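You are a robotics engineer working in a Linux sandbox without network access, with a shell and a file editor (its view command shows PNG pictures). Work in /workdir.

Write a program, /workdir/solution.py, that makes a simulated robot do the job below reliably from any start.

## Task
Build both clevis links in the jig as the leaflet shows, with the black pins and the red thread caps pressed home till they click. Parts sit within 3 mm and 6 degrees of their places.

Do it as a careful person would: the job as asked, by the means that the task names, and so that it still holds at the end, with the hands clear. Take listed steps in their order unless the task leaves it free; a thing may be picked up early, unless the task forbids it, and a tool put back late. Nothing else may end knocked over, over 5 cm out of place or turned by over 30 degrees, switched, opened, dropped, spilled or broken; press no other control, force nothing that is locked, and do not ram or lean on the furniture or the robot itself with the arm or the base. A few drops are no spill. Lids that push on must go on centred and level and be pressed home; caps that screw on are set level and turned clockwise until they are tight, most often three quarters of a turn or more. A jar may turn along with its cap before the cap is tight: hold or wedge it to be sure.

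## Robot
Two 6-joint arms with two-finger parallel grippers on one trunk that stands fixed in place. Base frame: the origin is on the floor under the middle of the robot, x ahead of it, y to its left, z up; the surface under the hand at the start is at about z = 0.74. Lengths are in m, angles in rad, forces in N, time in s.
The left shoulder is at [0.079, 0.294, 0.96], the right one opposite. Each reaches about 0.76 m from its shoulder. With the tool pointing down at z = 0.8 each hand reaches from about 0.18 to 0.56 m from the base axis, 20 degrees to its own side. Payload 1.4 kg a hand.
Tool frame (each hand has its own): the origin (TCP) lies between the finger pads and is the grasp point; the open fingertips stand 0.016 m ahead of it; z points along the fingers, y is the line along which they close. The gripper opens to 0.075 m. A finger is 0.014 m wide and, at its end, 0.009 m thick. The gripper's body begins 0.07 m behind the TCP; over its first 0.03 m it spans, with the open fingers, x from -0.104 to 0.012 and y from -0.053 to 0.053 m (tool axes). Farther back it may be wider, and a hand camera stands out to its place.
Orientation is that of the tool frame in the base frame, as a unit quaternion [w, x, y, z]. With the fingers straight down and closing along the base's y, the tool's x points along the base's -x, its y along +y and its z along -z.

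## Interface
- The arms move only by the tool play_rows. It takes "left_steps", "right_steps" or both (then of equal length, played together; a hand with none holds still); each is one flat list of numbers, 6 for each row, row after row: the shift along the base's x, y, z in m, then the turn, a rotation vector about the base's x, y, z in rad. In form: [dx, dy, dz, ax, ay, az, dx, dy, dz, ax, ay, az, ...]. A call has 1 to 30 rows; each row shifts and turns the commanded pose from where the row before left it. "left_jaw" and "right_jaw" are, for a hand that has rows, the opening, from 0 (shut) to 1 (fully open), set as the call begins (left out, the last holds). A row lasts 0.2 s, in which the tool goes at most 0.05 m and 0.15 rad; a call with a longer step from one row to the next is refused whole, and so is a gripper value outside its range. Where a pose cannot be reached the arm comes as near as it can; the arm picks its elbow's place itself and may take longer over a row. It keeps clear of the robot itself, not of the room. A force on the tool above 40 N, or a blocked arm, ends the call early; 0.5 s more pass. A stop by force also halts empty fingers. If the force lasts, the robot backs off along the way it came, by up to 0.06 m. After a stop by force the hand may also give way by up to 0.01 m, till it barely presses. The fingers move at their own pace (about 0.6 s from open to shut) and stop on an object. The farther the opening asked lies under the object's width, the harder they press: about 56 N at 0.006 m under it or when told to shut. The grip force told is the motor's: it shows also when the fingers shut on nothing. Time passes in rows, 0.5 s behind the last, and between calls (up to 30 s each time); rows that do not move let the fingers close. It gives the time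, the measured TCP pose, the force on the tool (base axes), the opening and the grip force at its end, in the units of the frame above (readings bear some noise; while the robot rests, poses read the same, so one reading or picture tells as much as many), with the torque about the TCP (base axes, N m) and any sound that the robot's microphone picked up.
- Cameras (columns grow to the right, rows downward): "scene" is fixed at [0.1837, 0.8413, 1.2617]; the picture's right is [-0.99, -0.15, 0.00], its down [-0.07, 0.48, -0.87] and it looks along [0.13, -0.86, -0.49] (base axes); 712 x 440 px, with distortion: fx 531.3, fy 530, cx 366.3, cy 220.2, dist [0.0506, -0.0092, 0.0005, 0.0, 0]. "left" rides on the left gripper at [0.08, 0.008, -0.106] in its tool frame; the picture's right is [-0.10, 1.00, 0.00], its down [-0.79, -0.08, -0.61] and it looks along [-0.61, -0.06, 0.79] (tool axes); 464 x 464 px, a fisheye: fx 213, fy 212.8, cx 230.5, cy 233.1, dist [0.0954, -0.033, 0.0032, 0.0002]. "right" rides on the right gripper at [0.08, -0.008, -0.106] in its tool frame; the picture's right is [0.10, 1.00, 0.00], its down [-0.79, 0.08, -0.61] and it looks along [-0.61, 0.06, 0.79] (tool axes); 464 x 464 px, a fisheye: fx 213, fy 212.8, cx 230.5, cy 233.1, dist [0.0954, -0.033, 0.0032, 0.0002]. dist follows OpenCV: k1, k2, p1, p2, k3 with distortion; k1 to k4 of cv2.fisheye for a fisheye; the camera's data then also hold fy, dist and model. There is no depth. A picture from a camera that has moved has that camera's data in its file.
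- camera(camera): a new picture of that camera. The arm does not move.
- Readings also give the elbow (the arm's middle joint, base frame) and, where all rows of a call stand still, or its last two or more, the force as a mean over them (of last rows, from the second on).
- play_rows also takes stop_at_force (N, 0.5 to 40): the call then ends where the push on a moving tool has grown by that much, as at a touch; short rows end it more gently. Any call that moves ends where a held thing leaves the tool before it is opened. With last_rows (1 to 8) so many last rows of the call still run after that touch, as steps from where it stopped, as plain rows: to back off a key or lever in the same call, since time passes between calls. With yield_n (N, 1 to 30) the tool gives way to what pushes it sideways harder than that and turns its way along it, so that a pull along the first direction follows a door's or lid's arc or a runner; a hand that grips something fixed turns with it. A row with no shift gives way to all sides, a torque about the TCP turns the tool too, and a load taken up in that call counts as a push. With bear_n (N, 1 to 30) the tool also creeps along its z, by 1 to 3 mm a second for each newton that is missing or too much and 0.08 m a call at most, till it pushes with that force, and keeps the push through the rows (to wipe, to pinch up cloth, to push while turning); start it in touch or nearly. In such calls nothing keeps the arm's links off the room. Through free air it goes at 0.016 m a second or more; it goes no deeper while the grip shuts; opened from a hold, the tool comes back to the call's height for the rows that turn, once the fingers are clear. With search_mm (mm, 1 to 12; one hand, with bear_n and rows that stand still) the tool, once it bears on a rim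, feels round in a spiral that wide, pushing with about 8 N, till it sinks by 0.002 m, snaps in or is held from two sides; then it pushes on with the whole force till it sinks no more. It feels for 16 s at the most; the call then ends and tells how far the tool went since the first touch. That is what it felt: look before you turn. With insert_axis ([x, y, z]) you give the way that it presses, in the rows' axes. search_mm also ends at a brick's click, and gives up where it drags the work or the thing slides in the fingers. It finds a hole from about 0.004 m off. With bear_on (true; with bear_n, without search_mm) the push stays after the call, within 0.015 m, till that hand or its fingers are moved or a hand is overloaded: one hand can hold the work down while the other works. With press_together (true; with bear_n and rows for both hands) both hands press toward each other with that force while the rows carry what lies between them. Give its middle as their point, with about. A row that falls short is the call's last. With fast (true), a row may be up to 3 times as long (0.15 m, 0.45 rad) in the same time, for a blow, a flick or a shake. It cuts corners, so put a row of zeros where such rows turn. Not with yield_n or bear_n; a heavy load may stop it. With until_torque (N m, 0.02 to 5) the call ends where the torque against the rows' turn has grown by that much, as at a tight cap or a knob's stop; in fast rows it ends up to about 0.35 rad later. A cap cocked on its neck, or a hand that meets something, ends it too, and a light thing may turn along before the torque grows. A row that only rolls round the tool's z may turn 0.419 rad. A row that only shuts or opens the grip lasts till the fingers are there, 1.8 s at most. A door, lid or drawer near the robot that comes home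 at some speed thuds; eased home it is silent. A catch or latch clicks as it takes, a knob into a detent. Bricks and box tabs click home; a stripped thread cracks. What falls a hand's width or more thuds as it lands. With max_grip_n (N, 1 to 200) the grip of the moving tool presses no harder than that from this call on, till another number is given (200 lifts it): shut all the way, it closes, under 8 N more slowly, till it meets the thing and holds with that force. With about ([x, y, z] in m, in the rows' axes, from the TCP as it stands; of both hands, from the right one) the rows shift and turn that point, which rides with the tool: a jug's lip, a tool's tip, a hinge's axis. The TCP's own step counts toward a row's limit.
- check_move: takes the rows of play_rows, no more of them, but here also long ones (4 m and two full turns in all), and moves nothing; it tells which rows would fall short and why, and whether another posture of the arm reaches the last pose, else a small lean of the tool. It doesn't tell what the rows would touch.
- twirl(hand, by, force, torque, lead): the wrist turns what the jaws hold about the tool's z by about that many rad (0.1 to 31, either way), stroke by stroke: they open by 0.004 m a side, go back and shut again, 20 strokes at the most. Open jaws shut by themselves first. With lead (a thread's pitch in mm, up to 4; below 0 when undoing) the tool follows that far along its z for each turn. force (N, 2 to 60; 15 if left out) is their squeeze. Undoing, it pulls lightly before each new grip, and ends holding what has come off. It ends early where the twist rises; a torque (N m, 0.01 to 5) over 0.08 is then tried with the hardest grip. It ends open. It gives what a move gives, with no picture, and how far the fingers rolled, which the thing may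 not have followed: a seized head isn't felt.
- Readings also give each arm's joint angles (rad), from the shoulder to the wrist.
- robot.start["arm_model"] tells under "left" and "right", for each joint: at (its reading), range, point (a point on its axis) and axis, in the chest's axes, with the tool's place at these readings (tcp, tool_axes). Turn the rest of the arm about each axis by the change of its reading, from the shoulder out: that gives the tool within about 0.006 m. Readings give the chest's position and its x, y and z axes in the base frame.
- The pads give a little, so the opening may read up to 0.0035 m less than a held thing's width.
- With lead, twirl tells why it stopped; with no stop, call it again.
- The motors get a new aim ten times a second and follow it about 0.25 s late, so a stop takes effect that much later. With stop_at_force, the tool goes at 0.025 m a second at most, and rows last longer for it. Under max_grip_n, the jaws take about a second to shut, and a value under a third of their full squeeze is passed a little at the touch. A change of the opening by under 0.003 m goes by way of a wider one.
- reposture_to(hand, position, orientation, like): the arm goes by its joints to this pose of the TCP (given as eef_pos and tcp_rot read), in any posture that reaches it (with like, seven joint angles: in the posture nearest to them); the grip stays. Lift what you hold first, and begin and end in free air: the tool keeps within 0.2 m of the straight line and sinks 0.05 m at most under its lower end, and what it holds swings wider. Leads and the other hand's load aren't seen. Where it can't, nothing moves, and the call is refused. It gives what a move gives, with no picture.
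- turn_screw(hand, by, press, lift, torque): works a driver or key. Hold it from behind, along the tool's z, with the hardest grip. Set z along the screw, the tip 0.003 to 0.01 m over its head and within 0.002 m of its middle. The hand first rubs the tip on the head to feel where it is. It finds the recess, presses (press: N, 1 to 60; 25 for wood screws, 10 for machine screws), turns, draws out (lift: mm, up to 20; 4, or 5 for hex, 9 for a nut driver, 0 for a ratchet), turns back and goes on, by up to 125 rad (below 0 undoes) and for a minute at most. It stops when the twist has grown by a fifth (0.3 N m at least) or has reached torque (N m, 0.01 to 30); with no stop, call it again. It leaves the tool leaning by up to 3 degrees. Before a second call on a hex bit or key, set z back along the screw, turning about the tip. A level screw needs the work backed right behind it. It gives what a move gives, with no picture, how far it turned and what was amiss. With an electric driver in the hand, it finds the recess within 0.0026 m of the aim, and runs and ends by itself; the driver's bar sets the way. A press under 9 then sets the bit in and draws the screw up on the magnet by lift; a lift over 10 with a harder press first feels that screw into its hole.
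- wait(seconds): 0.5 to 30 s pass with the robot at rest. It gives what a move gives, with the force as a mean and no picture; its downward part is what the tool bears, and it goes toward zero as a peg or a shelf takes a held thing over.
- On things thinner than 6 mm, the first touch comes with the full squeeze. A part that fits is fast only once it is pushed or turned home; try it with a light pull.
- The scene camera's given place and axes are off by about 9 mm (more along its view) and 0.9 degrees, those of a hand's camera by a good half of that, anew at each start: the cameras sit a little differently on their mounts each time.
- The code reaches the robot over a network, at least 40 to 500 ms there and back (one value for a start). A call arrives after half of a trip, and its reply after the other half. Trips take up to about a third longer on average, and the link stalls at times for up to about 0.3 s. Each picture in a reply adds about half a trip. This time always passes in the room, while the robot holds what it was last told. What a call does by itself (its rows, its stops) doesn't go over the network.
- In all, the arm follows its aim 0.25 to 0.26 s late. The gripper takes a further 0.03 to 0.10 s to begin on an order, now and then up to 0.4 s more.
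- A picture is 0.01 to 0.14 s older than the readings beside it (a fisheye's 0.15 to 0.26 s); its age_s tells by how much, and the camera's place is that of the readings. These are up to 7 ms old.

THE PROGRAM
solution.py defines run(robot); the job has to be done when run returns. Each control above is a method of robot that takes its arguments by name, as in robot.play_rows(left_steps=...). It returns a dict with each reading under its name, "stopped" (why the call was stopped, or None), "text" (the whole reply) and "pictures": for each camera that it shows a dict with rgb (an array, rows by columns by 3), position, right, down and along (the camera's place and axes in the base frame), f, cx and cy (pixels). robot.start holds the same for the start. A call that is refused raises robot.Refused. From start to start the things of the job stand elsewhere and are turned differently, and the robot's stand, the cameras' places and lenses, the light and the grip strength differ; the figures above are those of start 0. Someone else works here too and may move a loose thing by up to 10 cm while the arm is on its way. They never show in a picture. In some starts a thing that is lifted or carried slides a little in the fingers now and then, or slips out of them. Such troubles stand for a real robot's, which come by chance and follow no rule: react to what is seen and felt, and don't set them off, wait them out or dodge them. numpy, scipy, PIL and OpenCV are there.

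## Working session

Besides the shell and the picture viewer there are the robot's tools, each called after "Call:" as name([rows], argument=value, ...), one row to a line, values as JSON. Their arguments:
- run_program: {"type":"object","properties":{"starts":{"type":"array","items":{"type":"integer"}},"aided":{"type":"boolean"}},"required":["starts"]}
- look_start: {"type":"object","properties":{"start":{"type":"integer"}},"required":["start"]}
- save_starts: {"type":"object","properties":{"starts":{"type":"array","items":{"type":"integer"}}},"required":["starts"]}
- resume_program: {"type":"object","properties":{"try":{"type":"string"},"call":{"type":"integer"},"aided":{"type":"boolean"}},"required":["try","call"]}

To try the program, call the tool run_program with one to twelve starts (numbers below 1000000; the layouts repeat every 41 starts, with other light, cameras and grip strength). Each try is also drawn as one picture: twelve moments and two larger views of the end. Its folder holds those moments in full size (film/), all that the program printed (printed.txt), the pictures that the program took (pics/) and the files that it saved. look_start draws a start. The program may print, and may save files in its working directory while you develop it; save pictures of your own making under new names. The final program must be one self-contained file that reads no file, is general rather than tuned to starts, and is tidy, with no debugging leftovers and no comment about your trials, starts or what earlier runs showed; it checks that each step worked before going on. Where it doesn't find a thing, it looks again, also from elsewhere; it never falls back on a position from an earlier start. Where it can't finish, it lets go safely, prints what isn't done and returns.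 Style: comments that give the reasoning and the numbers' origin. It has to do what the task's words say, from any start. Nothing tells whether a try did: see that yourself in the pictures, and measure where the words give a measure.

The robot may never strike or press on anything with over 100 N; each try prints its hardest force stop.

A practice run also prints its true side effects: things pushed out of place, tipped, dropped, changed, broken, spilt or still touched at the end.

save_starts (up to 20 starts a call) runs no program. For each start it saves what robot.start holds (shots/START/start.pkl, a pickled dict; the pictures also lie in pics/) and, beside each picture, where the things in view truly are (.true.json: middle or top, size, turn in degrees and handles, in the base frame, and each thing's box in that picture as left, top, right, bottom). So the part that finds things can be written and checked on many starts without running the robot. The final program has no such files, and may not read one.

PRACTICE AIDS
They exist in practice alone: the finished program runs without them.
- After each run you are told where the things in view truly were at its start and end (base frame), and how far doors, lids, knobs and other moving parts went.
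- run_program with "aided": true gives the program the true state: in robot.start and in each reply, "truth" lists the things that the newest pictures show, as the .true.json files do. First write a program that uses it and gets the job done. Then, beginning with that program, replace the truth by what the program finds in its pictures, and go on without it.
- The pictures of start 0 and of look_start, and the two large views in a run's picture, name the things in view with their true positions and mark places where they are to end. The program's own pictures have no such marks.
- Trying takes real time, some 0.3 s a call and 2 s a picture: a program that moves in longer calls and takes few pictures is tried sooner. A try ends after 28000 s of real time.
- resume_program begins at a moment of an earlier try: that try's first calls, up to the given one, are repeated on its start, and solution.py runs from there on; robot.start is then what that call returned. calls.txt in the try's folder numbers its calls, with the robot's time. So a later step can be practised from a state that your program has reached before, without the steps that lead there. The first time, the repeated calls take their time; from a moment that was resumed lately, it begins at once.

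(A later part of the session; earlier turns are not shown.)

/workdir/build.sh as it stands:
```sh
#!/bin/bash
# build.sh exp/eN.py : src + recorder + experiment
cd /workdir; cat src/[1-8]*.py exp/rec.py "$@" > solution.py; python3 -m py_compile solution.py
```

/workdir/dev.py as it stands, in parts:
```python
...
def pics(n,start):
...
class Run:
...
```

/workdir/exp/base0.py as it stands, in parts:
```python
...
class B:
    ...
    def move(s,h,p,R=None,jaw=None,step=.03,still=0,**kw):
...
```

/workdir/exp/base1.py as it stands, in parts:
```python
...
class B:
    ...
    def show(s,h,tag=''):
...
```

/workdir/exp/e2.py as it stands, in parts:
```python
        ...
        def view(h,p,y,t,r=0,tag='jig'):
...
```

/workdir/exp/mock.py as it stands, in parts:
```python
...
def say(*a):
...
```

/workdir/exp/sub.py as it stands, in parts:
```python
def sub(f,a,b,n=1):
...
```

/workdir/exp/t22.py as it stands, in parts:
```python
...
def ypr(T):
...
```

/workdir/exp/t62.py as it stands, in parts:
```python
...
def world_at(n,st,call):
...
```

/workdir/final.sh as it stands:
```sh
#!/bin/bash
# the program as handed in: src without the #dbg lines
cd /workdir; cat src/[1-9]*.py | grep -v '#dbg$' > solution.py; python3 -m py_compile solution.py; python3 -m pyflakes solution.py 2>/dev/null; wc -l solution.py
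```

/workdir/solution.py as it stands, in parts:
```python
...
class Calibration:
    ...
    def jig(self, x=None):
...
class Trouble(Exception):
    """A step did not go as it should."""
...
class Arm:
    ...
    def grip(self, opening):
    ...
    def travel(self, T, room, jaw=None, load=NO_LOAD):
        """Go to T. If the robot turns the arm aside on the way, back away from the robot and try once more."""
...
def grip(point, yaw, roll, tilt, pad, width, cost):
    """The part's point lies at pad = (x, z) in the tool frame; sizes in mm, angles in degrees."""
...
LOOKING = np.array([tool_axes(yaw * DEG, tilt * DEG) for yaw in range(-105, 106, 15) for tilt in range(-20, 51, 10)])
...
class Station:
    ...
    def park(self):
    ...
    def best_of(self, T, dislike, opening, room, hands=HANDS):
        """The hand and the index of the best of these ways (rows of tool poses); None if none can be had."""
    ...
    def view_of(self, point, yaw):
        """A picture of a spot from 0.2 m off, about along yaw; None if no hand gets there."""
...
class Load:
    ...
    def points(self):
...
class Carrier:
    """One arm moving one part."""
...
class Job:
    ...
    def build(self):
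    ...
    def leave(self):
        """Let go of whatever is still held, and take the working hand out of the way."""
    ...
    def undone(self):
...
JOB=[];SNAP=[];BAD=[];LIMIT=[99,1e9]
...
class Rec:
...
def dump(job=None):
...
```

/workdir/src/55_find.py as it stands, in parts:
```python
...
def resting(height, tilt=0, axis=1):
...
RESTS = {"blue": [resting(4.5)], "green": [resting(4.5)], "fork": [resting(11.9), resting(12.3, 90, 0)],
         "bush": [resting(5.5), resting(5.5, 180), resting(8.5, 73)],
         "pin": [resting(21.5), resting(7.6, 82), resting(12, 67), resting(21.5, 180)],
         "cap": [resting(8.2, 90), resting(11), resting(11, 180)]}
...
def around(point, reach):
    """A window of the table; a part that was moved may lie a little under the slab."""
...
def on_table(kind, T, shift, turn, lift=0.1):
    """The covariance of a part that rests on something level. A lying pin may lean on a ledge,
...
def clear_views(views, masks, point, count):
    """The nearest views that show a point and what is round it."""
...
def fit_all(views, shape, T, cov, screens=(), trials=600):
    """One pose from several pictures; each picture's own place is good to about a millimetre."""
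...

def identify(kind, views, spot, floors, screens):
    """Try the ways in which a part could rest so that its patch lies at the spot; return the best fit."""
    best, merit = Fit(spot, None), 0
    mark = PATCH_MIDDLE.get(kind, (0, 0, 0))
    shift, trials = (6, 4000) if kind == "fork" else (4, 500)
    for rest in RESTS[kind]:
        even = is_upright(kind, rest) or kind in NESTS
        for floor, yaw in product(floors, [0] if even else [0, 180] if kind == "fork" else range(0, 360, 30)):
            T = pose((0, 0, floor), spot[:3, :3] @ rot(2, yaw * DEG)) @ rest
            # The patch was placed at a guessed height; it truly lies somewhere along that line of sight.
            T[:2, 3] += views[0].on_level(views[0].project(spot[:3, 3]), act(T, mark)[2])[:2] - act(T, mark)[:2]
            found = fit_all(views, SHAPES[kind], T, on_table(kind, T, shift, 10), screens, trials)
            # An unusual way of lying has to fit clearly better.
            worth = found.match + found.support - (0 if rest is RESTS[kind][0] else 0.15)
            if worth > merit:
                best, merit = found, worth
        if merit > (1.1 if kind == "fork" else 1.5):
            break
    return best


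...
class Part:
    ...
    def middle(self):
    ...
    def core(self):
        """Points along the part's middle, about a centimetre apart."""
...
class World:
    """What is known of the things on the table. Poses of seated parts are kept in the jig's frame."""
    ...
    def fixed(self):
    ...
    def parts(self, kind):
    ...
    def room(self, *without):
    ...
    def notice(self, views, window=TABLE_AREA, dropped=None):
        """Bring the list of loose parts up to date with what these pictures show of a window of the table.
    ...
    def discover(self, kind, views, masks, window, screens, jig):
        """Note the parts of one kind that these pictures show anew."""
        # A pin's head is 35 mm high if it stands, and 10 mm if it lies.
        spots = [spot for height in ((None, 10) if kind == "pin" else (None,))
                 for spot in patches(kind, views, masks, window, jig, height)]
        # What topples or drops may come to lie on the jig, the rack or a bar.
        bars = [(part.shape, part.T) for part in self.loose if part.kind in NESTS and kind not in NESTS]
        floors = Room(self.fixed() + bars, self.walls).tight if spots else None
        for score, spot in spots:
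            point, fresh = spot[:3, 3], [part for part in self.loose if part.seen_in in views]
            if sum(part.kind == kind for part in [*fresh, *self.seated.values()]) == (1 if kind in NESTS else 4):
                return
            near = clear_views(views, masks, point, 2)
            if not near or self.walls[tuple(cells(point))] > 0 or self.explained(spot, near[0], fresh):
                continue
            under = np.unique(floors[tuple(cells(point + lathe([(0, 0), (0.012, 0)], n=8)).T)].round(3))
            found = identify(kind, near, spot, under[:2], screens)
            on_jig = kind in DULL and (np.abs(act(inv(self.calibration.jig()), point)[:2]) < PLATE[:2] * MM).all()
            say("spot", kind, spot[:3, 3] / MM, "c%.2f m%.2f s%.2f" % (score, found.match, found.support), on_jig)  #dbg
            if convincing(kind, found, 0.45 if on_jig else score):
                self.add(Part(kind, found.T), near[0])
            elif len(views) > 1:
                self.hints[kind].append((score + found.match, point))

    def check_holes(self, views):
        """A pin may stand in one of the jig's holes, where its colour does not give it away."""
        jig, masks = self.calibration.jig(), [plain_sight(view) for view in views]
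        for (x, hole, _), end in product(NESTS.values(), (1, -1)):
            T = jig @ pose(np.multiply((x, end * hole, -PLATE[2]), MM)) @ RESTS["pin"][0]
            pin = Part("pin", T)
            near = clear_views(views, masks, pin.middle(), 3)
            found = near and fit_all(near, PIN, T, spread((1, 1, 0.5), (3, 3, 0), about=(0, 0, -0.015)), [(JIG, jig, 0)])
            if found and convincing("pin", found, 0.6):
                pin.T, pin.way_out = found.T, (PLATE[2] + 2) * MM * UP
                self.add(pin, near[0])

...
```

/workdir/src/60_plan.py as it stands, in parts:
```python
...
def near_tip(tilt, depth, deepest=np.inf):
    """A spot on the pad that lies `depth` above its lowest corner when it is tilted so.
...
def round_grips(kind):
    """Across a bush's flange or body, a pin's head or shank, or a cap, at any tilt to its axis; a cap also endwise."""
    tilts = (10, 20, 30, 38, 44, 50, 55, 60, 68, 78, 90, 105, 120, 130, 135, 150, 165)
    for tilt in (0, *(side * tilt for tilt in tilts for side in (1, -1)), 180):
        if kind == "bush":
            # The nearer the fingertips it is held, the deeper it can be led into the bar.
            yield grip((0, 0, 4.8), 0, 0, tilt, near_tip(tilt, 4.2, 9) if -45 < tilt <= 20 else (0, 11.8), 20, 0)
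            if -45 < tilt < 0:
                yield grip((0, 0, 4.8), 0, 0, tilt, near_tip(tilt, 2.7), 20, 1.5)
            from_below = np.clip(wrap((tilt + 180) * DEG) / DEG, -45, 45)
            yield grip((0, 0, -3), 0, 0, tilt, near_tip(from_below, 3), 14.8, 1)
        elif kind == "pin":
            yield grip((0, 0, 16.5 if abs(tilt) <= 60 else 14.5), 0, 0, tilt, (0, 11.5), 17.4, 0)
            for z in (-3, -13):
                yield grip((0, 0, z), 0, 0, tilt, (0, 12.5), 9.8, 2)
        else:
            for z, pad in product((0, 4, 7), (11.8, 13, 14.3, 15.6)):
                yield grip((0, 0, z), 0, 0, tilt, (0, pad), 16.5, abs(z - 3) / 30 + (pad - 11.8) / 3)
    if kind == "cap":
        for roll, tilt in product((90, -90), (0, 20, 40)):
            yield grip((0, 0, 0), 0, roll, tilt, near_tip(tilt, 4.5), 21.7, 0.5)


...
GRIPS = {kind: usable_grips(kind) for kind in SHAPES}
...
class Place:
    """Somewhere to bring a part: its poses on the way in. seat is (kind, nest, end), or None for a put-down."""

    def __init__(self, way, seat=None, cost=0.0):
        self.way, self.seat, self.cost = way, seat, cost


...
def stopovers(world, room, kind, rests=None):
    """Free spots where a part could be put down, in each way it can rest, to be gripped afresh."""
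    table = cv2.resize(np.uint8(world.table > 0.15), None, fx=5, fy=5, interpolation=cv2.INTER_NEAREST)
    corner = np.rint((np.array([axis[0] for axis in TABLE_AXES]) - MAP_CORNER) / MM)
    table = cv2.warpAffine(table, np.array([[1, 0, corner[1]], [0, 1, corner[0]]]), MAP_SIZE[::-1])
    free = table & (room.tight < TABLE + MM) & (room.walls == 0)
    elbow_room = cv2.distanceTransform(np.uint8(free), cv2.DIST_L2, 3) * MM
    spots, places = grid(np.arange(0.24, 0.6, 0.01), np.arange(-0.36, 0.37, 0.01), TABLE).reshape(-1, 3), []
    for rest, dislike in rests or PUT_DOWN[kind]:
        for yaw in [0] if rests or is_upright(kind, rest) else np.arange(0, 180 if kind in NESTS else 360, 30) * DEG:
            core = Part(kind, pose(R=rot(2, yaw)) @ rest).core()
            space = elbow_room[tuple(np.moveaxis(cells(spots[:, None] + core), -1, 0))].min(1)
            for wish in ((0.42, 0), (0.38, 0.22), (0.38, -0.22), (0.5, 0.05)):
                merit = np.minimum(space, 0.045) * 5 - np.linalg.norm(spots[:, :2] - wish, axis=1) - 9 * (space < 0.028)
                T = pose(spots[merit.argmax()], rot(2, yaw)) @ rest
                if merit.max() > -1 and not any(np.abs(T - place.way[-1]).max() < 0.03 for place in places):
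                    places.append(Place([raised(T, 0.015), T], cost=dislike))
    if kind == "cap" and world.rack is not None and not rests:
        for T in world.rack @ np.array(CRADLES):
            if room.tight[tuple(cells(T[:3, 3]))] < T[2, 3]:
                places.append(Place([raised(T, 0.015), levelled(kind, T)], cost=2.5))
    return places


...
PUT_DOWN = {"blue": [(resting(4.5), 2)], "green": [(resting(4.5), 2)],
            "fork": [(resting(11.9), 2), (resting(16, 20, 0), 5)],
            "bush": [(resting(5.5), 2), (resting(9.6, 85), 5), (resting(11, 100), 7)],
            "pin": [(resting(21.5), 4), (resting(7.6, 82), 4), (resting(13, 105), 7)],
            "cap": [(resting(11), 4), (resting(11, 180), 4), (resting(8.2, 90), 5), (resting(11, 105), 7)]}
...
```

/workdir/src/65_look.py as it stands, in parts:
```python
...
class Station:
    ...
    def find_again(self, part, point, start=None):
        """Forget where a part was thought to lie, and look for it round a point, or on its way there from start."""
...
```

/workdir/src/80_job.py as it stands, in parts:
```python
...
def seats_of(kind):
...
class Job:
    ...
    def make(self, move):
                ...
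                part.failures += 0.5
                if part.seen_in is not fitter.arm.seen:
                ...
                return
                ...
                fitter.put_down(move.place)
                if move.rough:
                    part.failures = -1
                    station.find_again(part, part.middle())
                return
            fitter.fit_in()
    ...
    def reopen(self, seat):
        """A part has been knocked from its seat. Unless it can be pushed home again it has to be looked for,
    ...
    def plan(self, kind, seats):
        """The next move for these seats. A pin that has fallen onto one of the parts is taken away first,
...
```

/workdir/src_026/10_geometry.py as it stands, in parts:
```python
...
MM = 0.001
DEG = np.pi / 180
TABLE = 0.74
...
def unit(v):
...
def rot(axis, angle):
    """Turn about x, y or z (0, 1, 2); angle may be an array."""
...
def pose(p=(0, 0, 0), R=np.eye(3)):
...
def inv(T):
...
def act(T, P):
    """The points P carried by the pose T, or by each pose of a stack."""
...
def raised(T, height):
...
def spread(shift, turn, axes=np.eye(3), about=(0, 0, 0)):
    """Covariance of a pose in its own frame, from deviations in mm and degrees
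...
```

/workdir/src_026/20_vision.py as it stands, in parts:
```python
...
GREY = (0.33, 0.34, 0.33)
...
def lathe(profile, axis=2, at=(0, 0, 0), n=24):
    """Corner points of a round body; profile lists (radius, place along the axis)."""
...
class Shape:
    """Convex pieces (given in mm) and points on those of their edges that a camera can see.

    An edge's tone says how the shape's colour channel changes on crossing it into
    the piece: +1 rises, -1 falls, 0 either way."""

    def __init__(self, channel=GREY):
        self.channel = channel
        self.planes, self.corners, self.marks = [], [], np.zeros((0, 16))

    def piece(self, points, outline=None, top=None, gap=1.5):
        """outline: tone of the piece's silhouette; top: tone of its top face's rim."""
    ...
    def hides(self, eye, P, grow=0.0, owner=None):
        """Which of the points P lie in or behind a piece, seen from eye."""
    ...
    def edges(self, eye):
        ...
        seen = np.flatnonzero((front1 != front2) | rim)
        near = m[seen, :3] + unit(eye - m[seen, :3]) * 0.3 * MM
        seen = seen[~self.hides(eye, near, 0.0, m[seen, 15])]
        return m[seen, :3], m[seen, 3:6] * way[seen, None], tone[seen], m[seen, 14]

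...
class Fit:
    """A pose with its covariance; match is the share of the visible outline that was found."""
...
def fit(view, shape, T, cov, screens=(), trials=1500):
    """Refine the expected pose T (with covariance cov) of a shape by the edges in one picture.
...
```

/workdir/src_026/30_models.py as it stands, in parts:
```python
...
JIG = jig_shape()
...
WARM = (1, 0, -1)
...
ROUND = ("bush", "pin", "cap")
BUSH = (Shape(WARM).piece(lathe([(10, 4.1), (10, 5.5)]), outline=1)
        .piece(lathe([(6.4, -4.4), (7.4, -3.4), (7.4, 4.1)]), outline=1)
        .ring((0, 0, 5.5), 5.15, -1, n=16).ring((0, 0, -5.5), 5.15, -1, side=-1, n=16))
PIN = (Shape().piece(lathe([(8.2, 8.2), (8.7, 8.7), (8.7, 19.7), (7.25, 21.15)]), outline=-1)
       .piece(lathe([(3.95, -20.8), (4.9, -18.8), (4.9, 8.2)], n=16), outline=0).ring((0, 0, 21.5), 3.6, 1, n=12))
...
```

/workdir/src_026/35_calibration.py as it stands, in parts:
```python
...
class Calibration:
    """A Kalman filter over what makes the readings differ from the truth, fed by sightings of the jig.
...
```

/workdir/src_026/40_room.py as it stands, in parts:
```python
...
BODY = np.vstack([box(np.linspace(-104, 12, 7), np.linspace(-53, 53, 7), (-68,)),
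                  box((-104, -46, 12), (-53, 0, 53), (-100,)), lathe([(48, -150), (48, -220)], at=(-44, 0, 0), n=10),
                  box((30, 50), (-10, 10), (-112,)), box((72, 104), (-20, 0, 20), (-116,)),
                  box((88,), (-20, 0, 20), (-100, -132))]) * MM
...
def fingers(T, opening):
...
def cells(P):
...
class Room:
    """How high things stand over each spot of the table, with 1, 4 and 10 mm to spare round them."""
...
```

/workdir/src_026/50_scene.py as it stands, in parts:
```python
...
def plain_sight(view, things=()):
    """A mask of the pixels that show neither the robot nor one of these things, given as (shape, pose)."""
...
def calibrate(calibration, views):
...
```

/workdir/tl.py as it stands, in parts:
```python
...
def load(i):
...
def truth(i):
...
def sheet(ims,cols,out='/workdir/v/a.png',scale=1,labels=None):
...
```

```bash
cd /workdir && export OMP_NUM_THREADS=1 && python3 - <<'E'
exec(open('exp/sub.py').read())
sub('src/60_plan.py','(resting(16, 20, 0), 5)','(resting(17, 30, 0), 5)')
E
cat > exp/t77.py <<'E'
exec(open('/workdir/exp/t62.py').read())
W=world_at(26,135,236);W.loose=[];room=W.room()
def rows(kind,T,sel,picking):
    g=GRIPS[kind]
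    for j in range(len(g.G)):
        held=g.turns@g.G[j];P=T@held
        k=np.abs(P[:,2,1]).argmin() if kind!='bush' or abs(T[2,2])<.9 else 0
        lean=np.arccos(-P[k,2,2])/DEG
        if sel(g,j) and lean<63:
            print(kind,'pick' if picking else 'put',ypr(P[k]),'w%.0f'%(g.width[j]/MM),(inv(g.G[j])[:3,3]/MM).round(1),'tips %.1f'%((fingers(P[k],g.width[j]+.008)[:,2].min()-TABLE)/MM),'body %.1f'%((act(P[k],BODY)[:,2].min()-TABLE)/MM))
at=pose((.45,.1,TABLE))
rows('bush',at@RESTS['bush'][1],lambda g,j:g.width[j]<.016,True)
rows('bush',at@resting(11,100),lambda g,j:g.width[j]<.016,False)
rows('pin',at@RESTS['pin'][3],lambda g,j:g.width[j]<.016,True)
rows('pin',at@resting(13,105),lambda g,j:g.width[j]<.016,False)
E
python3 exp/t77.py; python3 exp/t70.py fork:1
```

```text
bush pick 0/0/-60 w15 [-7.  -0.  15.9] tips -40.9 body -36.6
bush pick 0/0/60 w15 [ 7.  -0.  15.9] tips 5.4 body -12.6
bush pick 0/0/-50 w15 [-6.7 -0.  16.3] tips -21.0 body -14.9
bush pick 0/0/50 w15 [ 6.7 -0.  16.3] tips 5.4 body 16.0
bush pick 0/0/-45 w15 [-6.5 -0.  16.5] tips -10.8 body -3.7
bush pick 0/0/45 w15 [ 6.5 -0.  16.5] tips 5.5 body 30.2
bush pick 0/0/-30 w15 [-6.2 -0.  16.4] tips 2.2 body 29.7
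bush pick 0/0/30 w15 [ 6.2 -0.  16.4] tips 5.5 body 65.5
bush pick 0/0/-15 w15 [-3.3 -0.  17. ] tips 5.5 body 61.5
bush pick 0/0/15 w15 [ 3.3 -0.  17. ] tips 5.5 body 85.3
bush pick 0/0/0 w15 [-0. -0. 16.] tips 5.5 body 89.5
bush put 0/0/-32 w15 [-7.2 -0.  13.3] tips 4.5 body 28.6
bush put 0/0/-22 w15 [-7.3 -0.  13.8] tips 9.0 body 50.6
bush put 0/0/-10 w15 [-7.4 -0.  14.4] tips 9.5 body 75.3
bush put 0/0/5 w15 [-7.3 -0.  15.2] tips 8.9 body 92.2
bush put 0/0/20 w15 [-7.  -0.  15.9] tips 6.1 body 83.3
bush put 0/0/30 w15 [-6.7 -0.  16.3] tips 4.4 body 64.4
bush put 0/0/35 w15 [-6.5 -0.  16.5] tips 3.7 body 52.2
bush put 0/0/50 w15 [-6.2 -0.  16.4] tips 1.1 body 11.7
pin pick 0/0/-60 w10 [-2.6 -0.  14. ] tips -29.6 body -25.3
pin pick 0/0/-60 w10 [-11.3  -0.   19. ] tips -19.6 body -15.3
pin pick 0/0/60 w10 [ 2.6 -0.  14. ] tips 16.7 body -1.3
pin pick 0/0/60 w10 [11.3 -0.  19. ] tips 26.7 body 8.7
pin pick 0/0/-50 w10 [-2.3 -0.  14.4] tips -9.6 body -3.4
pin pick 0/0/-50 w10 [-10.   -0.   20.9] tips 0.4 body 6.6
pin pick 0/0/50 w10 [ 2.3 -0.  14.4] tips 16.9 body 27.4
pin pick 0/0/50 w10 [10.  -0.  20.9] tips 26.9 body 37.4
pin pick 0/0/-45 w10 [-2.1 -0.  14.6] tips 0.8 body 7.9
pin pick 0/0/-45 w10 [-9.2 -0.  21.7] tips 10.8 body 17.9
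pin pick 0/0/45 w10 [ 2.1 -0.  14.6] tips 17.1 body 41.8
pin pick 0/0/45 w10 [ 9.2 -0.  21.7] tips 27.1 body 51.8
pin pick 0/0/-30 w10 [-1.5 -0.  15.1] tips 14.7 body 42.2
pin pick 0/0/-30 w10 [-6.5 -0.  23.8] tips 24.7 body 52.2
pin pick 0/0/30 w10 [ 1.5 -0.  15.1] tips 18.0 body 77.9
pin pick 0/0/30 w10 [ 6.5 -0.  23.8] tips 28.0 body 87.9
pin pick 0/0/-15 w10 [-0.8 -0.  15.4] tips 19.3 body 75.3
pin pick 0/0/-15 w10 [-3.4 -0.  25.1] tips 29.3 body 85.3
pin pick 0/0/15 w10 [ 0.8 -0.  15.4] tips 19.3 body 99.2
pin pick 0/0/15 w10 [ 3.4 -0.  25.1] tips 29.3 body 109.2
pin pick 0/0/0 w10 [-0.  -0.  15.5] tips 21.0 body 105.0
pin pick 0/0/0 w10 [-0.  -0.  25.5] tips 31.0 body 115.0
pin put 0/0/-15 w10 [-3.  -0.  12.5] tips 8.6 body 64.6
pin put 0/0/-15 w10 [-13.   -0.   12.5] tips 11.2 body 67.2
pin put 0/0/15 w10 [-2.6 -0.  14. ] tips 8.6 body 88.4
pin put 0/0/15 w10 [-11.3  -0.   19. ] tips 11.2 body 91.0
pin put 0/0/25 w10 [-2.3 -0.  14.4] tips 7.6 body 78.5
pin put 0/0/25 w10 [-10.   -0.   20.9] tips 10.2 body 81.1
pin put 0/0/30 w10 [-2.1 -0.  14.6] tips 7.2 body 67.2
pin put 0/0/30 w10 [-9.2 -0.  21.7] tips 9.8 body 69.8
pin put 0/0/45 w10 [-1.5 -0.  15.1] tips 6.4 body 31.1
pin put 0/0/45 w10 [-6.5 -0.  23.8] tips 8.9 body 33.7
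pin put 0/0/60 w10 [-0.8 -0.  15.4] tips 6.0 body -12.0
pin put 0/0/60 w10 [-3.4 -0.  25.1] tips 8.6 body -9.5
fork 1 (0.45, 0.1) l c8.9 w69 -86/0/45>60/0/-15 [29] | r c0.3 w24 150/0/0>90/0/0 [0] 15s
fork 1 (0.3, -0.3) r c8.8 w69 72/0/45>90/0/-15 [29] | r c0.3 w24 0/0/-15>-90/0/-15 [0] 14s
fork 1 (0.6, 0.25) l c50.2 w11 52/10/45>-30/-50/45 [29] | l c1.0 w24 -30/0/20>-90/0/20 [0] 20s
fork 1 (0.3, 0.06) l c5.6 w69 -109/0/55>-90/0/-35 [180] | l c1.0 w24 0/0/20>-90/0/20 [180] 15s
fork 1 (0.5, -0.1) l c10.7 w11 -68/-20/38>-120/40/38 [29] | r c0.3 w24 60/0/-15>-90/0/-15 [0] 15s
fork 1 (0.4, 0.3) l c10.3 w11 -28/-20/20>-150/40/20 [29] | r c0.3 w24 30/0/-15>-90/0/-15 [0] 13s/workdir/exp/t77.py:8: RuntimeWarning: invalid value encountered in arccos
  lean=np.arccos(-P[k,2,2])/DEG
```

```bash
cd /workdir && export OMP_NUM_THREADS=1 && python3 - <<'E'
exec(open('exp/sub.py').read())
sub('src/60_plan.py','(resting(11, 100), 7)','(resting(12, 100), 7)')
sub('src/60_plan.py','near_tip(from_below, 3), 14.8','near_tip(from_below, 3.5), 14.8')
E
cat > exp/t78.py <<'E'
exec(open('/workdir/exp/t62.py').read())
R=Run(26,135);ims=[];W=world_at(26,135,236)
for c in sorted(R.pics):
    if not(196<=c<=400 or 750<=c<=815): continue
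    tr=[t for t in R.pics[c]['truth'] or [] if 'bronze' in t['name'] and np.hypot(t['centre'][0]-.378,t['centre'][1]-.009)<.02]
    if not tr: continue
    v=R.view(c);p=np.array(tr[0]['centre']);d=np.linalg.norm(v.T[:3,3]-p)
    if d>.27 or not clear_views([v],[plain_sight(v)],p,1): continue
    out=[]
    best=None
    for ri,rest in enumerate(RESTS['bush']):
        fs=[]
        for yaw in ([0] if ri<2 else range(0,360,30)):
            T=pose((p[0],p[1],TABLE),rot(2,yaw*DEG))@rest
            fs.append(fit(v,BUSH,T,on_table('bush',T,4,10),(),500))
        f=max(fs,key=lambda f:f.match+f.support);out.append('m%.2f s%.2f'%(f.match,f.support))
        if ri==1: best=f
    print(c,p,tr[0].get('tilt'),'d%.0f'%(d*1000),out)
    if len(ims)<12: ims.append(show(v,BUSH,best.T,240,pad=2))
sheet(ims,6)
E
python3 exp/t78.py
```

```text
196 [0.38 0.01 0.74] 180 d182 ['m0.64 s0.69', 'm0.66 s0.55', 'm0.37 s0.51']
198 [0.38 0.01 0.74] 180 d173 ['m0.53 s0.64', 'm0.68 s0.64', 'm0.42 s0.56']
200 [0.38 0.01 0.74] 180 d192 ['m0.56 s0.57', 'm0.61 s0.50', 'm0.62 s0.49']
202 [0.38 0.01 0.74] 180 d223 ['m0.44 s0.53', 'm0.65 s0.51', 'm0.67 s0.57']
205 [0.38 0.01 0.74] 180 d180 ['m0.48 s0.57', 'm0.59 s0.55', 'm0.49 s0.49']
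207 [0.38 0.01 0.74] 180 d183 ['m0.77 s0.78', 'm0.67 s0.70', 'm0.38 s0.43']
210 [0.38 0.01 0.74] 180 d176 ['m0.82 s0.61', 'm0.66 s0.55', 'm0.45 s0.47']
220 [0.38 0.01 0.74] 180 d186 ['m0.57 s0.58', 'm0.59 s0.44', 'm0.49 s0.45']
223 [0.38 0.01 0.74] 180 d180 ['m0.45 s0.52', 'm0.67 s0.57', 'm0.51 s0.49']
226 [0.38 0.01 0.74] 180 d167 ['m0.34 s0.33', 'm0.40 s0.34', 'm0.41 s0.38']
228 [0.38 0.01 0.74] 180 d186 ['m0.73 s0.64', 'm0.64 s0.49', 'm0.46 s0.41']
230 [0.38 0.01 0.74] 180 d184 ['m0.40 s0.54', 'm0.56 s0.57', 'm0.51 s0.48']
232 [0.38 0.01 0.74] 180 d187 ['m0.73 s0.64', 'm0.64 s0.49', 'm0.45 s0.44']
234 [0.38 0.01 0.74] 180 d187 ['m0.55 s0.63', 'm0.66 s0.53', 'm0.57 s0.49']
236 [0.38 0.01 0.74] 180 d189 ['m0.80 s0.81', 'm0.68 s0.69', 'm0.43 s0.47']
238 [0.38 0.01 0.74] 180 d191 ['m0.69 s0.65', 'm0.64 s0.52', 'm0.42 s0.48']
240 [0.38 0.01 0.74] 180 d190 ['m0.77 s0.63', 'm0.67 s0.52', 'm0.45 s0.46']
260 [0.38 0.01 0.74] 180 d243 ['m0.54 s0.43', 'm0.52 s0.45', 'm0.59 s0.45']
262 [0.38 0.01 0.74] 180 d178 ['m0.60 s0.64', 'm0.64 s0.65', 'm0.48 s0.48']
268 [0.38 0.01 0.74] 180 d243 ['m0.46 s0.40', 'm0.52 s0.41', 'm0.51 s0.39']
309 [0.38 0.01 0.74] 180 d222 ['m0.38 s0.39', 'm0.57 s0.43', 'm0.49 s0.45']
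314 [0.38 0.01 0.74] 180 d226 ['m0.46 s0.45', 'm0.67 s0.52', 'm0.60 s0.54']
321 [0.38 0.01 0.74] 180 d209 ['m0.47 s0.47', 'm0.63 s0.49', 'm0.51 s0.51']
325 [0.38 0.01 0.74] 180 d222 ['m0.37 s0.57', 'm0.58 s0.55', 'm0.59 s0.51']
361 [0.38 0.01 0.74] 180 d238 ['m0.43 s0.47', 'm0.59 s0.45', 'm0.53 s0.53']
363 [0.38 0.01 0.74] 180 d211 ['m0.47 s0.44', 'm0.52 s0.45', 'm0.46 s0.47']
367 [0.38 0.01 0.74] 180 d231 ['m0.48 s0.59', 'm0.63 s0.58', 'm0.61 s0.53']
371 [0.38 0.01 0.74] 180 d249 ['m0.41 s0.40', 'm0.53 s0.40', 'm0.45 s0.47']
374 [0.38 0.01 0.74] 180 d221 ['m0.44 s0.47', 'm0.56 s0.54', 'm0.52 s0.50']
376 [0.38 0.01 0.74] 180 d257 ['m0.49 s0.40', 'm0.55 s0.53', 'm0.46 s0.42']
772 [0.38 0.01 0.74] 180 d243 ['m0.41 s0.42', 'm0.53 s0.41', 'm0.54 s0.41']
774 [0.38 0.01 0.74] 180 d179 ['m0.58 s0.64', 'm0.63 s0.64', 'm0.42 s0.52']
780 [0.38 0.01 0.74] 180 d243 ['m0.21 s0.24', 'm0.30 s0.32', 'm0.38 s0.34']
812 [0.38 0.01 0.74] 180 d232 ['m0.53 s0.43', 'm0.49 s0.39', 'm0.62 s0.40']
```

View /workdir/v/a.png

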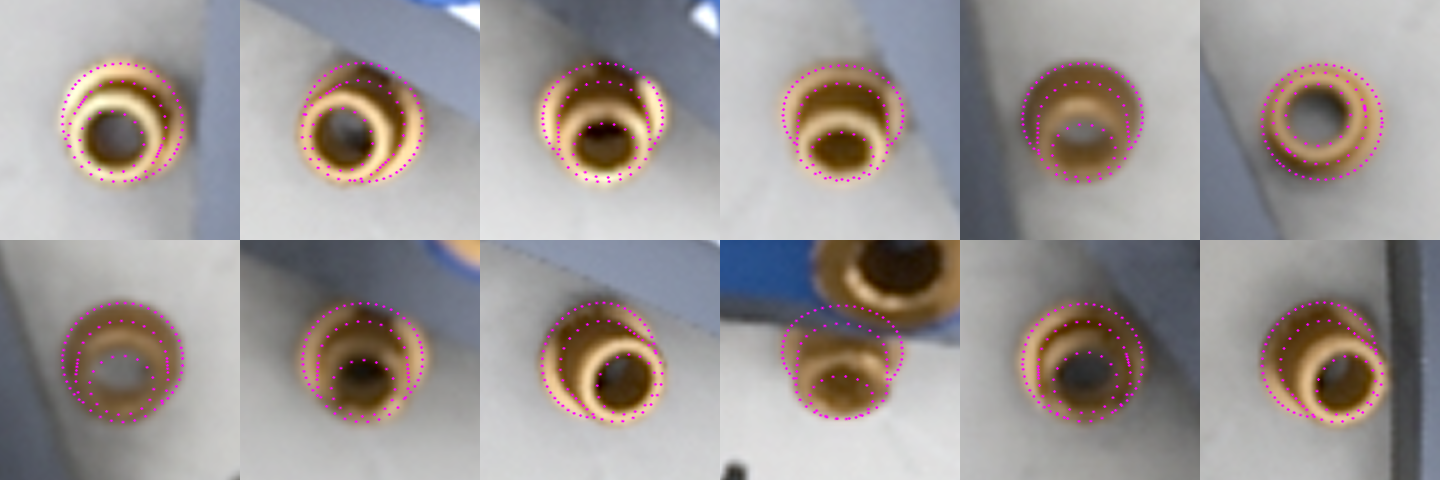

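```bash
cd /workdir && export OMP_NUM_THREADS=1 && cat > exp/t79.py <<'E'
exec(open('/workdir/exp/t62.py').read())
print([(t['centre'],t['size']) for t in truth(0) if 'bronze' in t['name']][:2])
R=Run(26,135)
def bush(zr,zt):
    return (Shape(WARM).piece(lathe([(10, 4.1), (10, 5.5)]), outline=1).piece(lathe([(6.4, zt), (7.4, zt+1), (7.4, 4.1)]), outline=1)
        .ring((0, 0, 5.5), 5.15, -1, n=16).ring((0, 0, zr), 5.15, -1, side=-1, n=16))
old=Shape.edges
def edges2(self,eye):
    P,D,tone,L=old(self,eye)
    if len(self.planes)!=2: return P,D,tone,L
    # background is the shape itself?
    out=unit(np.cross(D,P-eye));res=np.ones(len(P),bool)
    for s in (1,-1):
        Q=P+s*out*.7*MM;res&=self.hides(eye,Q+unit(Q-eye)*.03)
    ring=tone<0;k=~res|ring
    return P[k],D[k],tone[k],L[k]
S=[]
for c in sorted(R.pics):
    for t in R.pics[c]['truth'] or []:
        if 'bronze' in t['name'] and t['centre'][2]<.75 and (c<400) and t.get('tilt') in(0,180):
            v=R.view(c);p=np.array(t['centre']);d=np.linalg.norm(v.T[:3,3]-p)
            if d<.23 and clear_views([v],[plain_sight(v)],p,1): S.append((v,p,t['tilt'],np.degrees(np.arccos((v.T[2,3]-p[2])/d))))
print(len(S))
for name,sh,ed in (('old',bush(-5.5,-4.4),old),('ring',bush(-4.4,-4.4),old),('ring+drop',bush(-4.4,-4.4),edges2),('long+drop',bush(-5.5,-5.5),edges2)):
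    Shape.edges=ed;res={0:[],180:[]}
    for v,p,tilt,steep in S:
        w=[]
        for rest in RESTS['bush'][:2]:
            T=pose((p[0],p[1],TABLE))@rest;f=fit(v,sh,T,on_table('bush',T,4,10),(),500);w.append(f.match+f.support)
        res[tilt].append(w+[steep])
    for k,r in res.items():
        r=np.array(r);d=r[:,1]-r[:,0];print(name,k,len(r),'up %.2f down %.2f'%tuple(r[:,:2].mean(0)),'down-up',np.percentile(d,[0,10,50,90,100]),'steep>20:',np.percentile(d[r[:,2]>20],[0,10,50,90,100]))
E
python3 exp/t79.py
```

```text
[([0.304, -0.301, 0.745], [0.02, 0.019, 0.011]), ([0.187, -0.113, 0.745], [0.02, 0.019, 0.011])]
54
old 0 23 up 1.58 down 0.81 down-up [-0.97 -0.88 -0.81 -0.55 -0.41] steep>20: [-0.97 -0.89 -0.83 -0.52 -0.41]
old 180 31 up 1.15 down 1.16 down-up [-0.24 -0.22  0.    0.23  0.28] steep>20: [-0.24 -0.19  0.05  0.24  0.28]
ring 0 23 up 1.58 down 0.82 down-up [-0.92 -0.9  -0.8  -0.55 -0.41] steep>20: [-0.92 -0.9  -0.81 -0.53 -0.41]
ring 180 31 up 1.15 down 1.23 down-up [-0.25 -0.18  0.16  0.31  0.45] steep>20: [-0.21 -0.13  0.19  0.31  0.45]
ring+drop 0 23 up 1.61 down 0.97 down-up [-0.83 -0.82 -0.67 -0.4  -0.33] steep>20: [-0.83 -0.82 -0.68 -0.49 -0.38]
ring+drop 180 31 up 1.16 down 1.53 down-up [0.01 0.2  0.35 0.57 0.82] steep>20: [0.01 0.22 0.38 0.58 0.82]
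long+drop 0 23 up 1.58 down 0.93 down-up [-0.92 -0.83 -0.69 -0.39 -0.38] steep>20: [-0.92 -0.83 -0.69 -0.38 -0.38]
long+drop 180 31 up 1.16 down 1.47 down-up [-0.08  0.14  0.28  0.53  0.69] steep>20: [-0.08  0.15  0.33  0.53  0.69]
```

```bash
cd /workdir && export OMP_NUM_THREADS=1 && python3 - <<'E'
exec(open('exp/sub.py').read())
sub('src/20_vision.py','''    the piece: +1 rises, -1 falls, 0 either way."""

    def __init__(self, channel=GREY):
        self.channel = channel
''','''    the piece: +1 rises, -1 falls, 0 either way. A plain shape shows no outline against itself."""

    def __init__(self, channel=GREY, plain=False):
        self.channel, self.plain = channel, plain
''')
sub('src/20_vision.py','''        near = m[seen, :3] + unit(eye - m[seen, :3]) * 0.3 * MM
        seen = seen[~self.hides(eye, near, 0.0, m[seen, 15])]
''','''        beyond = np.where(self.plain & (m[seen, 15:] >= 0), 30, -0.3) * MM
        seen = seen[~self.hides(eye, m[seen, :3] + unit(m[seen, :3] - eye) * beyond, 0.0, m[seen, 15])]
''')
sub('src/30_models.py','BUSH = (Shape(WARM).piece','BUSH = (Shape(WARM, plain=True).piece')
sub('src/30_models.py','.ring((0, 0, -5.5), 5.15','.ring((0, 0, -4.4), 5.15')
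E
cat > exp/t80.py <<'E'
exec(open('/workdir/exp/t62.py').read())
D={}
for st in (124,126,131,134,139,157):
    R=Run(26,st)
    for k in R.kept:
        if k['name']=='bush' and k['tag'] in('held','hover','seated') and len(k['uv'])>10:
            v=R.view(k['call']);fs=[]
            for plain in (False,True):
                BUSH.plain=plain;fs.append(fit(v,BUSH,k['T'],spread(1,1),(),500))
            ray=unit(k['T'][:3,3]-v.T[:3,3]);d=(fs[1].T-fs[0].T)[:3,3]/MM
            D.setdefault(k['tag'],[]).append([d@ray,d@v.T[:3,1],d@v.T[:3,0],fs[0].match,fs[1].match,fs[0].support,fs[1].support,fs[0].length,fs[1].length])
for k,r in D.items(): print(k,len(r),np.mean(r,0),np.std(r,0)[:3])
E
python3 exp/t80.py
```

```text
hover 88 [  0.     0.07  -0.07   0.85   0.86   0.69   0.69 125.9  114.12] [0.02 0.39 0.68]
held 151 [  0.01   0.04  -0.01   0.75   0.78   0.59   0.58 132.01 114.62] [0.05 0.08 0.04]
seated 24 [  0.     0.01  -0.     0.86   0.85   0.76   0.74 132.57 119.98] [0.01 0.04 0.01]
```

```bash
cd /workdir && export OMP_NUM_THREADS=1 && python3 - <<'E'
exec(open('exp/sub.py').read())
sub('src/55_find.py','''def identify(kind, views, spot, floors, screens):
    """Try the ways in which a part could rest so that its patch lies at the spot; return the best fit."""
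    best, merit = Fit(spot, None), 0
''','''def identify(kind, views, spot, heights, screens):
    """Try the ways in which a part could rest so that its patch lies at the spot; return the best fit.
    heights is a map of what it could rest on."""
    best, merit = Fit(spot, None), 0
    floors = np.unique(heights[tuple(cells(spot[:3, 3] + lathe([(0, 0), (0.012, 0)], n=8)).T)].round(3))[:2]
''')
sub('src/55_find.py','''            # An unusual way of lying has to fit clearly better.
            worth = found.match + found.support - (0 if rest is RESTS[kind][0] else 0.15)
            if worth > merit:
                best, merit = found, worth
        if merit > (1.1 if kind == "fork" else 1.5):
            break
''','''            # An unusual way of lying has to fit clearly better, and so does one with no floor under it. But the
            # outline of a bush that stands right way up fits one that stands on its flange nearly as well.
            usual = rest is RESTS[kind][0] or kind == "bush" and even
            floating = np.abs(heights[tuple(cells(Part(kind, found.T).core()).T)] - floor).min() > 2 * MM
            worth = found.match + found.support - 0.15 * (not usual) - 0.3 * floating
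            if worth > merit:
                best, merit = found, worth
        if merit > (1.1 if kind == "fork" else 1.5) and not (kind == "bush" and rest is RESTS[kind][0]):
            break
''')
sub('src/55_find.py','''        floors = Room(self.fixed() + bars''','''        heights = Room(self.fixed() + bars''')
sub('src/55_find.py','''            under = np.unique(floors[tuple(cells(point + lathe([(0, 0), (0.012, 0)], n=8)).T)].round(3))
            found = identify(kind, near, spot, under[:2], screens)
''','''            found = identify(kind, near, spot, heights, screens)
''')
sub('src/80_job.py','''                if move.rough:
                    part.failures = -1
                    station.find_again(part, part.middle())
''','''                if move.rough or move.place.tips:
                    part.failures = -1
                    station.find_again(part, part.middle())
''')
sub('src/60_plan.py','''    """Somewhere to bring a part: its poses on the way in. seat is (kind, nest, end), or None for a put-down."""

    def __init__(self, way, seat=None, cost=0.0):
        self.way, self.seat, self.cost = way, seat, cost
''','''    """Somewhere to bring a part: its poses on the way in. seat is (kind, nest, end), or None for a put-down;
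    tips tells that the part will not stay there as it is let go."""

    def __init__(self, way, seat=None, cost=0.0, tips=False):
        self.way, self.seat, self.cost, self.tips = way, seat, cost, tips
''')
sub('src/60_plan.py','''    for rest, dislike in rests or PUT_DOWN[kind]:
''','''    for rest, dislike in rests or PUT_DOWN[kind]:
        tips = all(rest[:3, 2] @ stable[:3, 2] < np.cos(8 * DEG) for stable in RESTS[kind])
''')
sub('src/60_plan.py','places.append(Place([raised(T, 0.015), T], cost=dislike))','places.append(Place([raised(T, 0.015), T], cost=dislike, tips=tips))')
E
cat > exp/t81.py <<'E'
exec(open('/workdir/exp/t62.py').read())
R=Run(26,135);W=world_at(26,135,236)
for c in sorted(R.pics):
    if not(196<=c<=400): continue
    tr=[t for t in R.pics[c]['truth'] or [] if 'bronze' in t['name'] and np.hypot(t['centre'][0]-.378,t['centre'][1]-.009)<.02]
    if not tr: continue
    v=R.view(c);p=np.array(tr[0]['centre']);d=np.linalg.norm(v.T[:3,3]-p)
    if d>.25 or not clear_views([v],[plain_sight(v)],p,1): continue
    W.loose=[];W.rack=None;W.notice([v],around(p,.04),'bush')
    print(c,[(((q.T[:3,3]-p)*1000).round(),int(np.degrees(np.arccos(np.clip(q.T[2,2],-1,1))))) for q in W.parts('bush')],end=' | ')
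E
python3 exp/t81.py; python3 exp/t40.py 26 125 135 143
```

```text
196 [(array([-0., -3.,  1.]), 179)] | 198 [(array([ 1., -4.,  1.]), 179)] | 200 [(array([ 1., -2.,  1.]), 179)] | 202 [(array([-0., -2.,  1.]), 179)] | 205 [(array([-2., -4.,  1.]), 179)] | 207 [(array([-0., -4.,  0.]), 179)] | 210 [(array([-1., -5.,  1.]), 179)] | 220 [(array([ 2., -1.,  1.]), 179)] | 223 [(array([-1., -2.,  1.]), 179)] | 226 [(array([ 2., -4.,  1.]), 179)] | 228 [(array([ 0., -2.,  1.]), 179)] | 230 [(array([-1., -2.,  1.]), 179)] | 232 [(array([ 0., -1.,  1.]), 179)] | 234 [(array([-2., -1.,  1.]), 179)] | 236 [(array([ 0., -3.,  0.]), 179)] | 238 [(array([-0., -1.,  1.]), 179)] | 240 [(array([-1., -1.,  1.]), 179)] | 260 [(array([ 2., -4.,  0.]), 179)] | 262 [(array([-0., -2.,  1.]), 179)] | 268 [(array([ 3., -5.,  0.]), 179)] | 309 [(array([ 0., -2.,  0.]), 179)] | 314 [(array([-1., -1.,  1.]), 179)] | 321 [(array([ 1., -4.,  0.]), 179)] | 325 [(array([-2., -3.,  1.]), 179)] | 361 [(array([ 1., -1.,  1.]), 179)] | 363 [(array([ 1., -3.,  0.]), 179)] | 367 [(array([ 0., -2.,  1.]), 179)] | 371 [] | 374 [(array([-1., -4.,  1.]), 179)] | 125 True 17 []
135 True 18 [('pin', array([ 509., -349.,  749.]), 92)]
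143 True 18 [('pin', array([646., -37., 756.]), 85)]
```

```bash
cd /workdir && export OMP_NUM_THREADS=1
cat > exp/e14.py <<'E'
def run(robot):
    robot=Rec(robot);job=Job(robot);t0=time.time();JOB.append(job);LIMIT[:]=10,2500
    rng=np.random.default_rng(int(abs(robot.start['left_eef_pos'][1])*1e4+abs(robot.start['right_eef_pos'][0])*1e5))
    todo={k:int(rng.integers(0,3)) for k in rng.choice(['bush','fork','cap','pin'],2,replace=False,p=[.3,.3,.25,.15])}
    carry=Carrier.carry
    def dropping(s,place):
        if place.seat and s.kind in todo:
            todo[s.kind]-=1
            if todo[s.kind]<0:
                del todo[s.kind];room=s.world.room();a=rng.uniform(.1,.6)
                p=s.picked_at[:3,3]*(1-a)+place.way[0][:3,3]*a;p[2]=.84;p[0]=np.clip(p[0],.27,.55)
                T=pose(p,LOOKING);lean=np.abs(T[:,2,0]-s.picked_at[2,0])+np.abs(T[:,2,1]-s.picked_at[2,1])
                best=s.station.best_of(T,-2*lean+2*rng.random(len(T)),.03,room,[s.arm.hand])
                if best:
                    s.arm.travel(T[best[1]],room,load=s.load.points());say('DROP',s.kind,p,ypr(T[best[1]]))
                    s.arm.grip(.04);s.arm.grip(0);raise Trouble('dropped by the test')
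        return carry(s,place)
    Carrier.carry=dropping
    try: job.build()
    except Abort: print('ABORT')
    except Exception as e: say(traceback.format_exc()[-1200:]);print(repr(e)[:200])
    try: job.leave();job.station.view_of(job.station.calibration.jig()[:3,3],0);job.station.park()
    except Exception as e: print(repr(e)[:100])
    say('UNDONE',job.undone())
    dump(job);print('undone',len(job.undone()),'bad',len(BAD),'wall %.0f'%(time.time()-t0))
E
(timeout 500 python3 exp/mock.py 14 0.01 > /tmp/m1.txt 2>&1 & timeout 500 python3 exp/mock.py 14 0.08 > /tmp/m2.txt 2>&1; wait); tail -5 /tmp/m1.txt /tmp/m2.txt; ./final.sh; python3 exp/lint.py; ./build.sh exp/e14.py; python3 -c "import ast;ast.parse(open('solution.py').read())"; df -h /workdir | tail -1
```

```text
2669 solution.py
unused globals {'run'}
unused attrs set()
unused methods set()
1434 121             found = near and fit_all(near, PIN, T, spread((1, 1, 0.5), (3, 3, 0), about=(0, 0, -0.01
/dev/vda        252G  4.5G   77G   6% /
tail: option used in invalid context -- 5
```

```bash
cd /workdir && export OMP_NUM_THREADS=1 && python3 - <<'E'
exec(open('exp/sub.py').read())
sub('src/55_find.py','''            found = near and fit_all(near, PIN, T, spread((1, 1, 0.5), (3, 3, 0), about=(0, 0, -0.015)), [(JIG, jig, 0)])
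''','''            play = spread((1, 1, 0.5), (3, 3, 0), about=(0, 0, -0.015))
            found = near and fit_all(near, PIN, T, play, [(JIG, jig, 0)])
''')
E
tail -n 6 /tmp/m1.txt | cut -c1-300; tail -n 6 /tmp/m2.txt | cut -c1-300; cat > exp/t82.py <<'E'
exec(open('/workdir/exp/t62.py').read())
R=Run(26,125);first=R.L['snap'][0]['call'];V=[R.view(c) for c in sorted(R.pics) if c<=first]
C=Calibration();ok=calibrate(C,V);W=World(C,V);W.notice(V);W.check_holes(V)
print([(p.T[:3,3],p.way_out) for p in W.parts('pin')])
class S: world=W;active='left'
J=Job.__new__(Job);J.station=S
m=J.plan('blue',seats_of('blue'));print(m.part.kind,m.part.T[:3,3],m.hand,m.cost,ypr(m.part.T@m.G),m.place.way[-1])
for c in sorted(R.pics)[:22]:
    v=R.view(c);p=m.part;p.seen_in=None
    if np.linalg.norm(v.T[:3,3]-p.middle())<.25 and clear_views([v],[plain_sight(v)],p.middle(),1):
        W.notice([v],around(p.middle(),.06));print(c,p in W.loose,p.seen_in is v,p.T[:3,3]*1000)
E
python3 exp/t82.py
```

```text
14 undone [('pin', 'green', 1), ('pin', 'green', -1), ('cap', 'green', 1), ('cap', 'green', -1)] sim 1553 cpu 156 {'MOVE': 30, 'lookout': 30, 'first': 30, 'hover': 60, 'settle': 72, 'width': 23, 'held': 75, 'jig': 74, 'line_up': 19, 'advance': 41, 'press': 22, 'SEATED': 21, 'HOME': 19, 'SLID?': 8, '
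14 undone [('blue', 'blue', 0), ('green', 'green', 0), ('bush', 'blue', 1), ('bush', 'blue', -1), ('bush', 'green', 1), ('bush', 'green', -1), ('fork', 'blue', 1), ('fork', 'blue', -1), ('fork', 'green', 1), ('fork', 'green', -1), ('pin', 'blue', 1), ('pin', 'blue', -1), ('pin', 'green', 1), ('pin',
[(array([ 0.52, -0.  ,  0.76]), array([0., 0., 0.])), (array([ 0.35, -0.28,  0.76]), array([0., 0., 0.])), (array([ 0.42, -0.01,  0.76]), array([0., 0., 0.])), (array([0.39, 0.04, 0.76]), array([0.  , 0.  , 0.01]))]
pin [0.39 0.04 0.76] left 4.000748176495667 40/0/-1 [[1.   0.   0.   0.32]
 [0.   1.   0.   0.29]
 [0.   0.   1.   0.76]
 [0.   0.   0.   1.  ]]
9 True False [385.63  40.3  761.82]
28 True True [385.39  40.78 761.82]
36 True True [385.81  40.18 761.81]
```

```bash
cd /workdir && grep -c Traceback /tmp/m1.txt /tmp/m2.txt; grep -o "'KNOCKED': [0-9]*" /tmp/m1.txt /tmp/m2.txt; ./build.sh exp/e14.py; cp -r src src_027
```

```text
/tmp/m1.txt:0
/tmp/m2.txt:0
/tmp/m1.txt:'KNOCKED': 2
```

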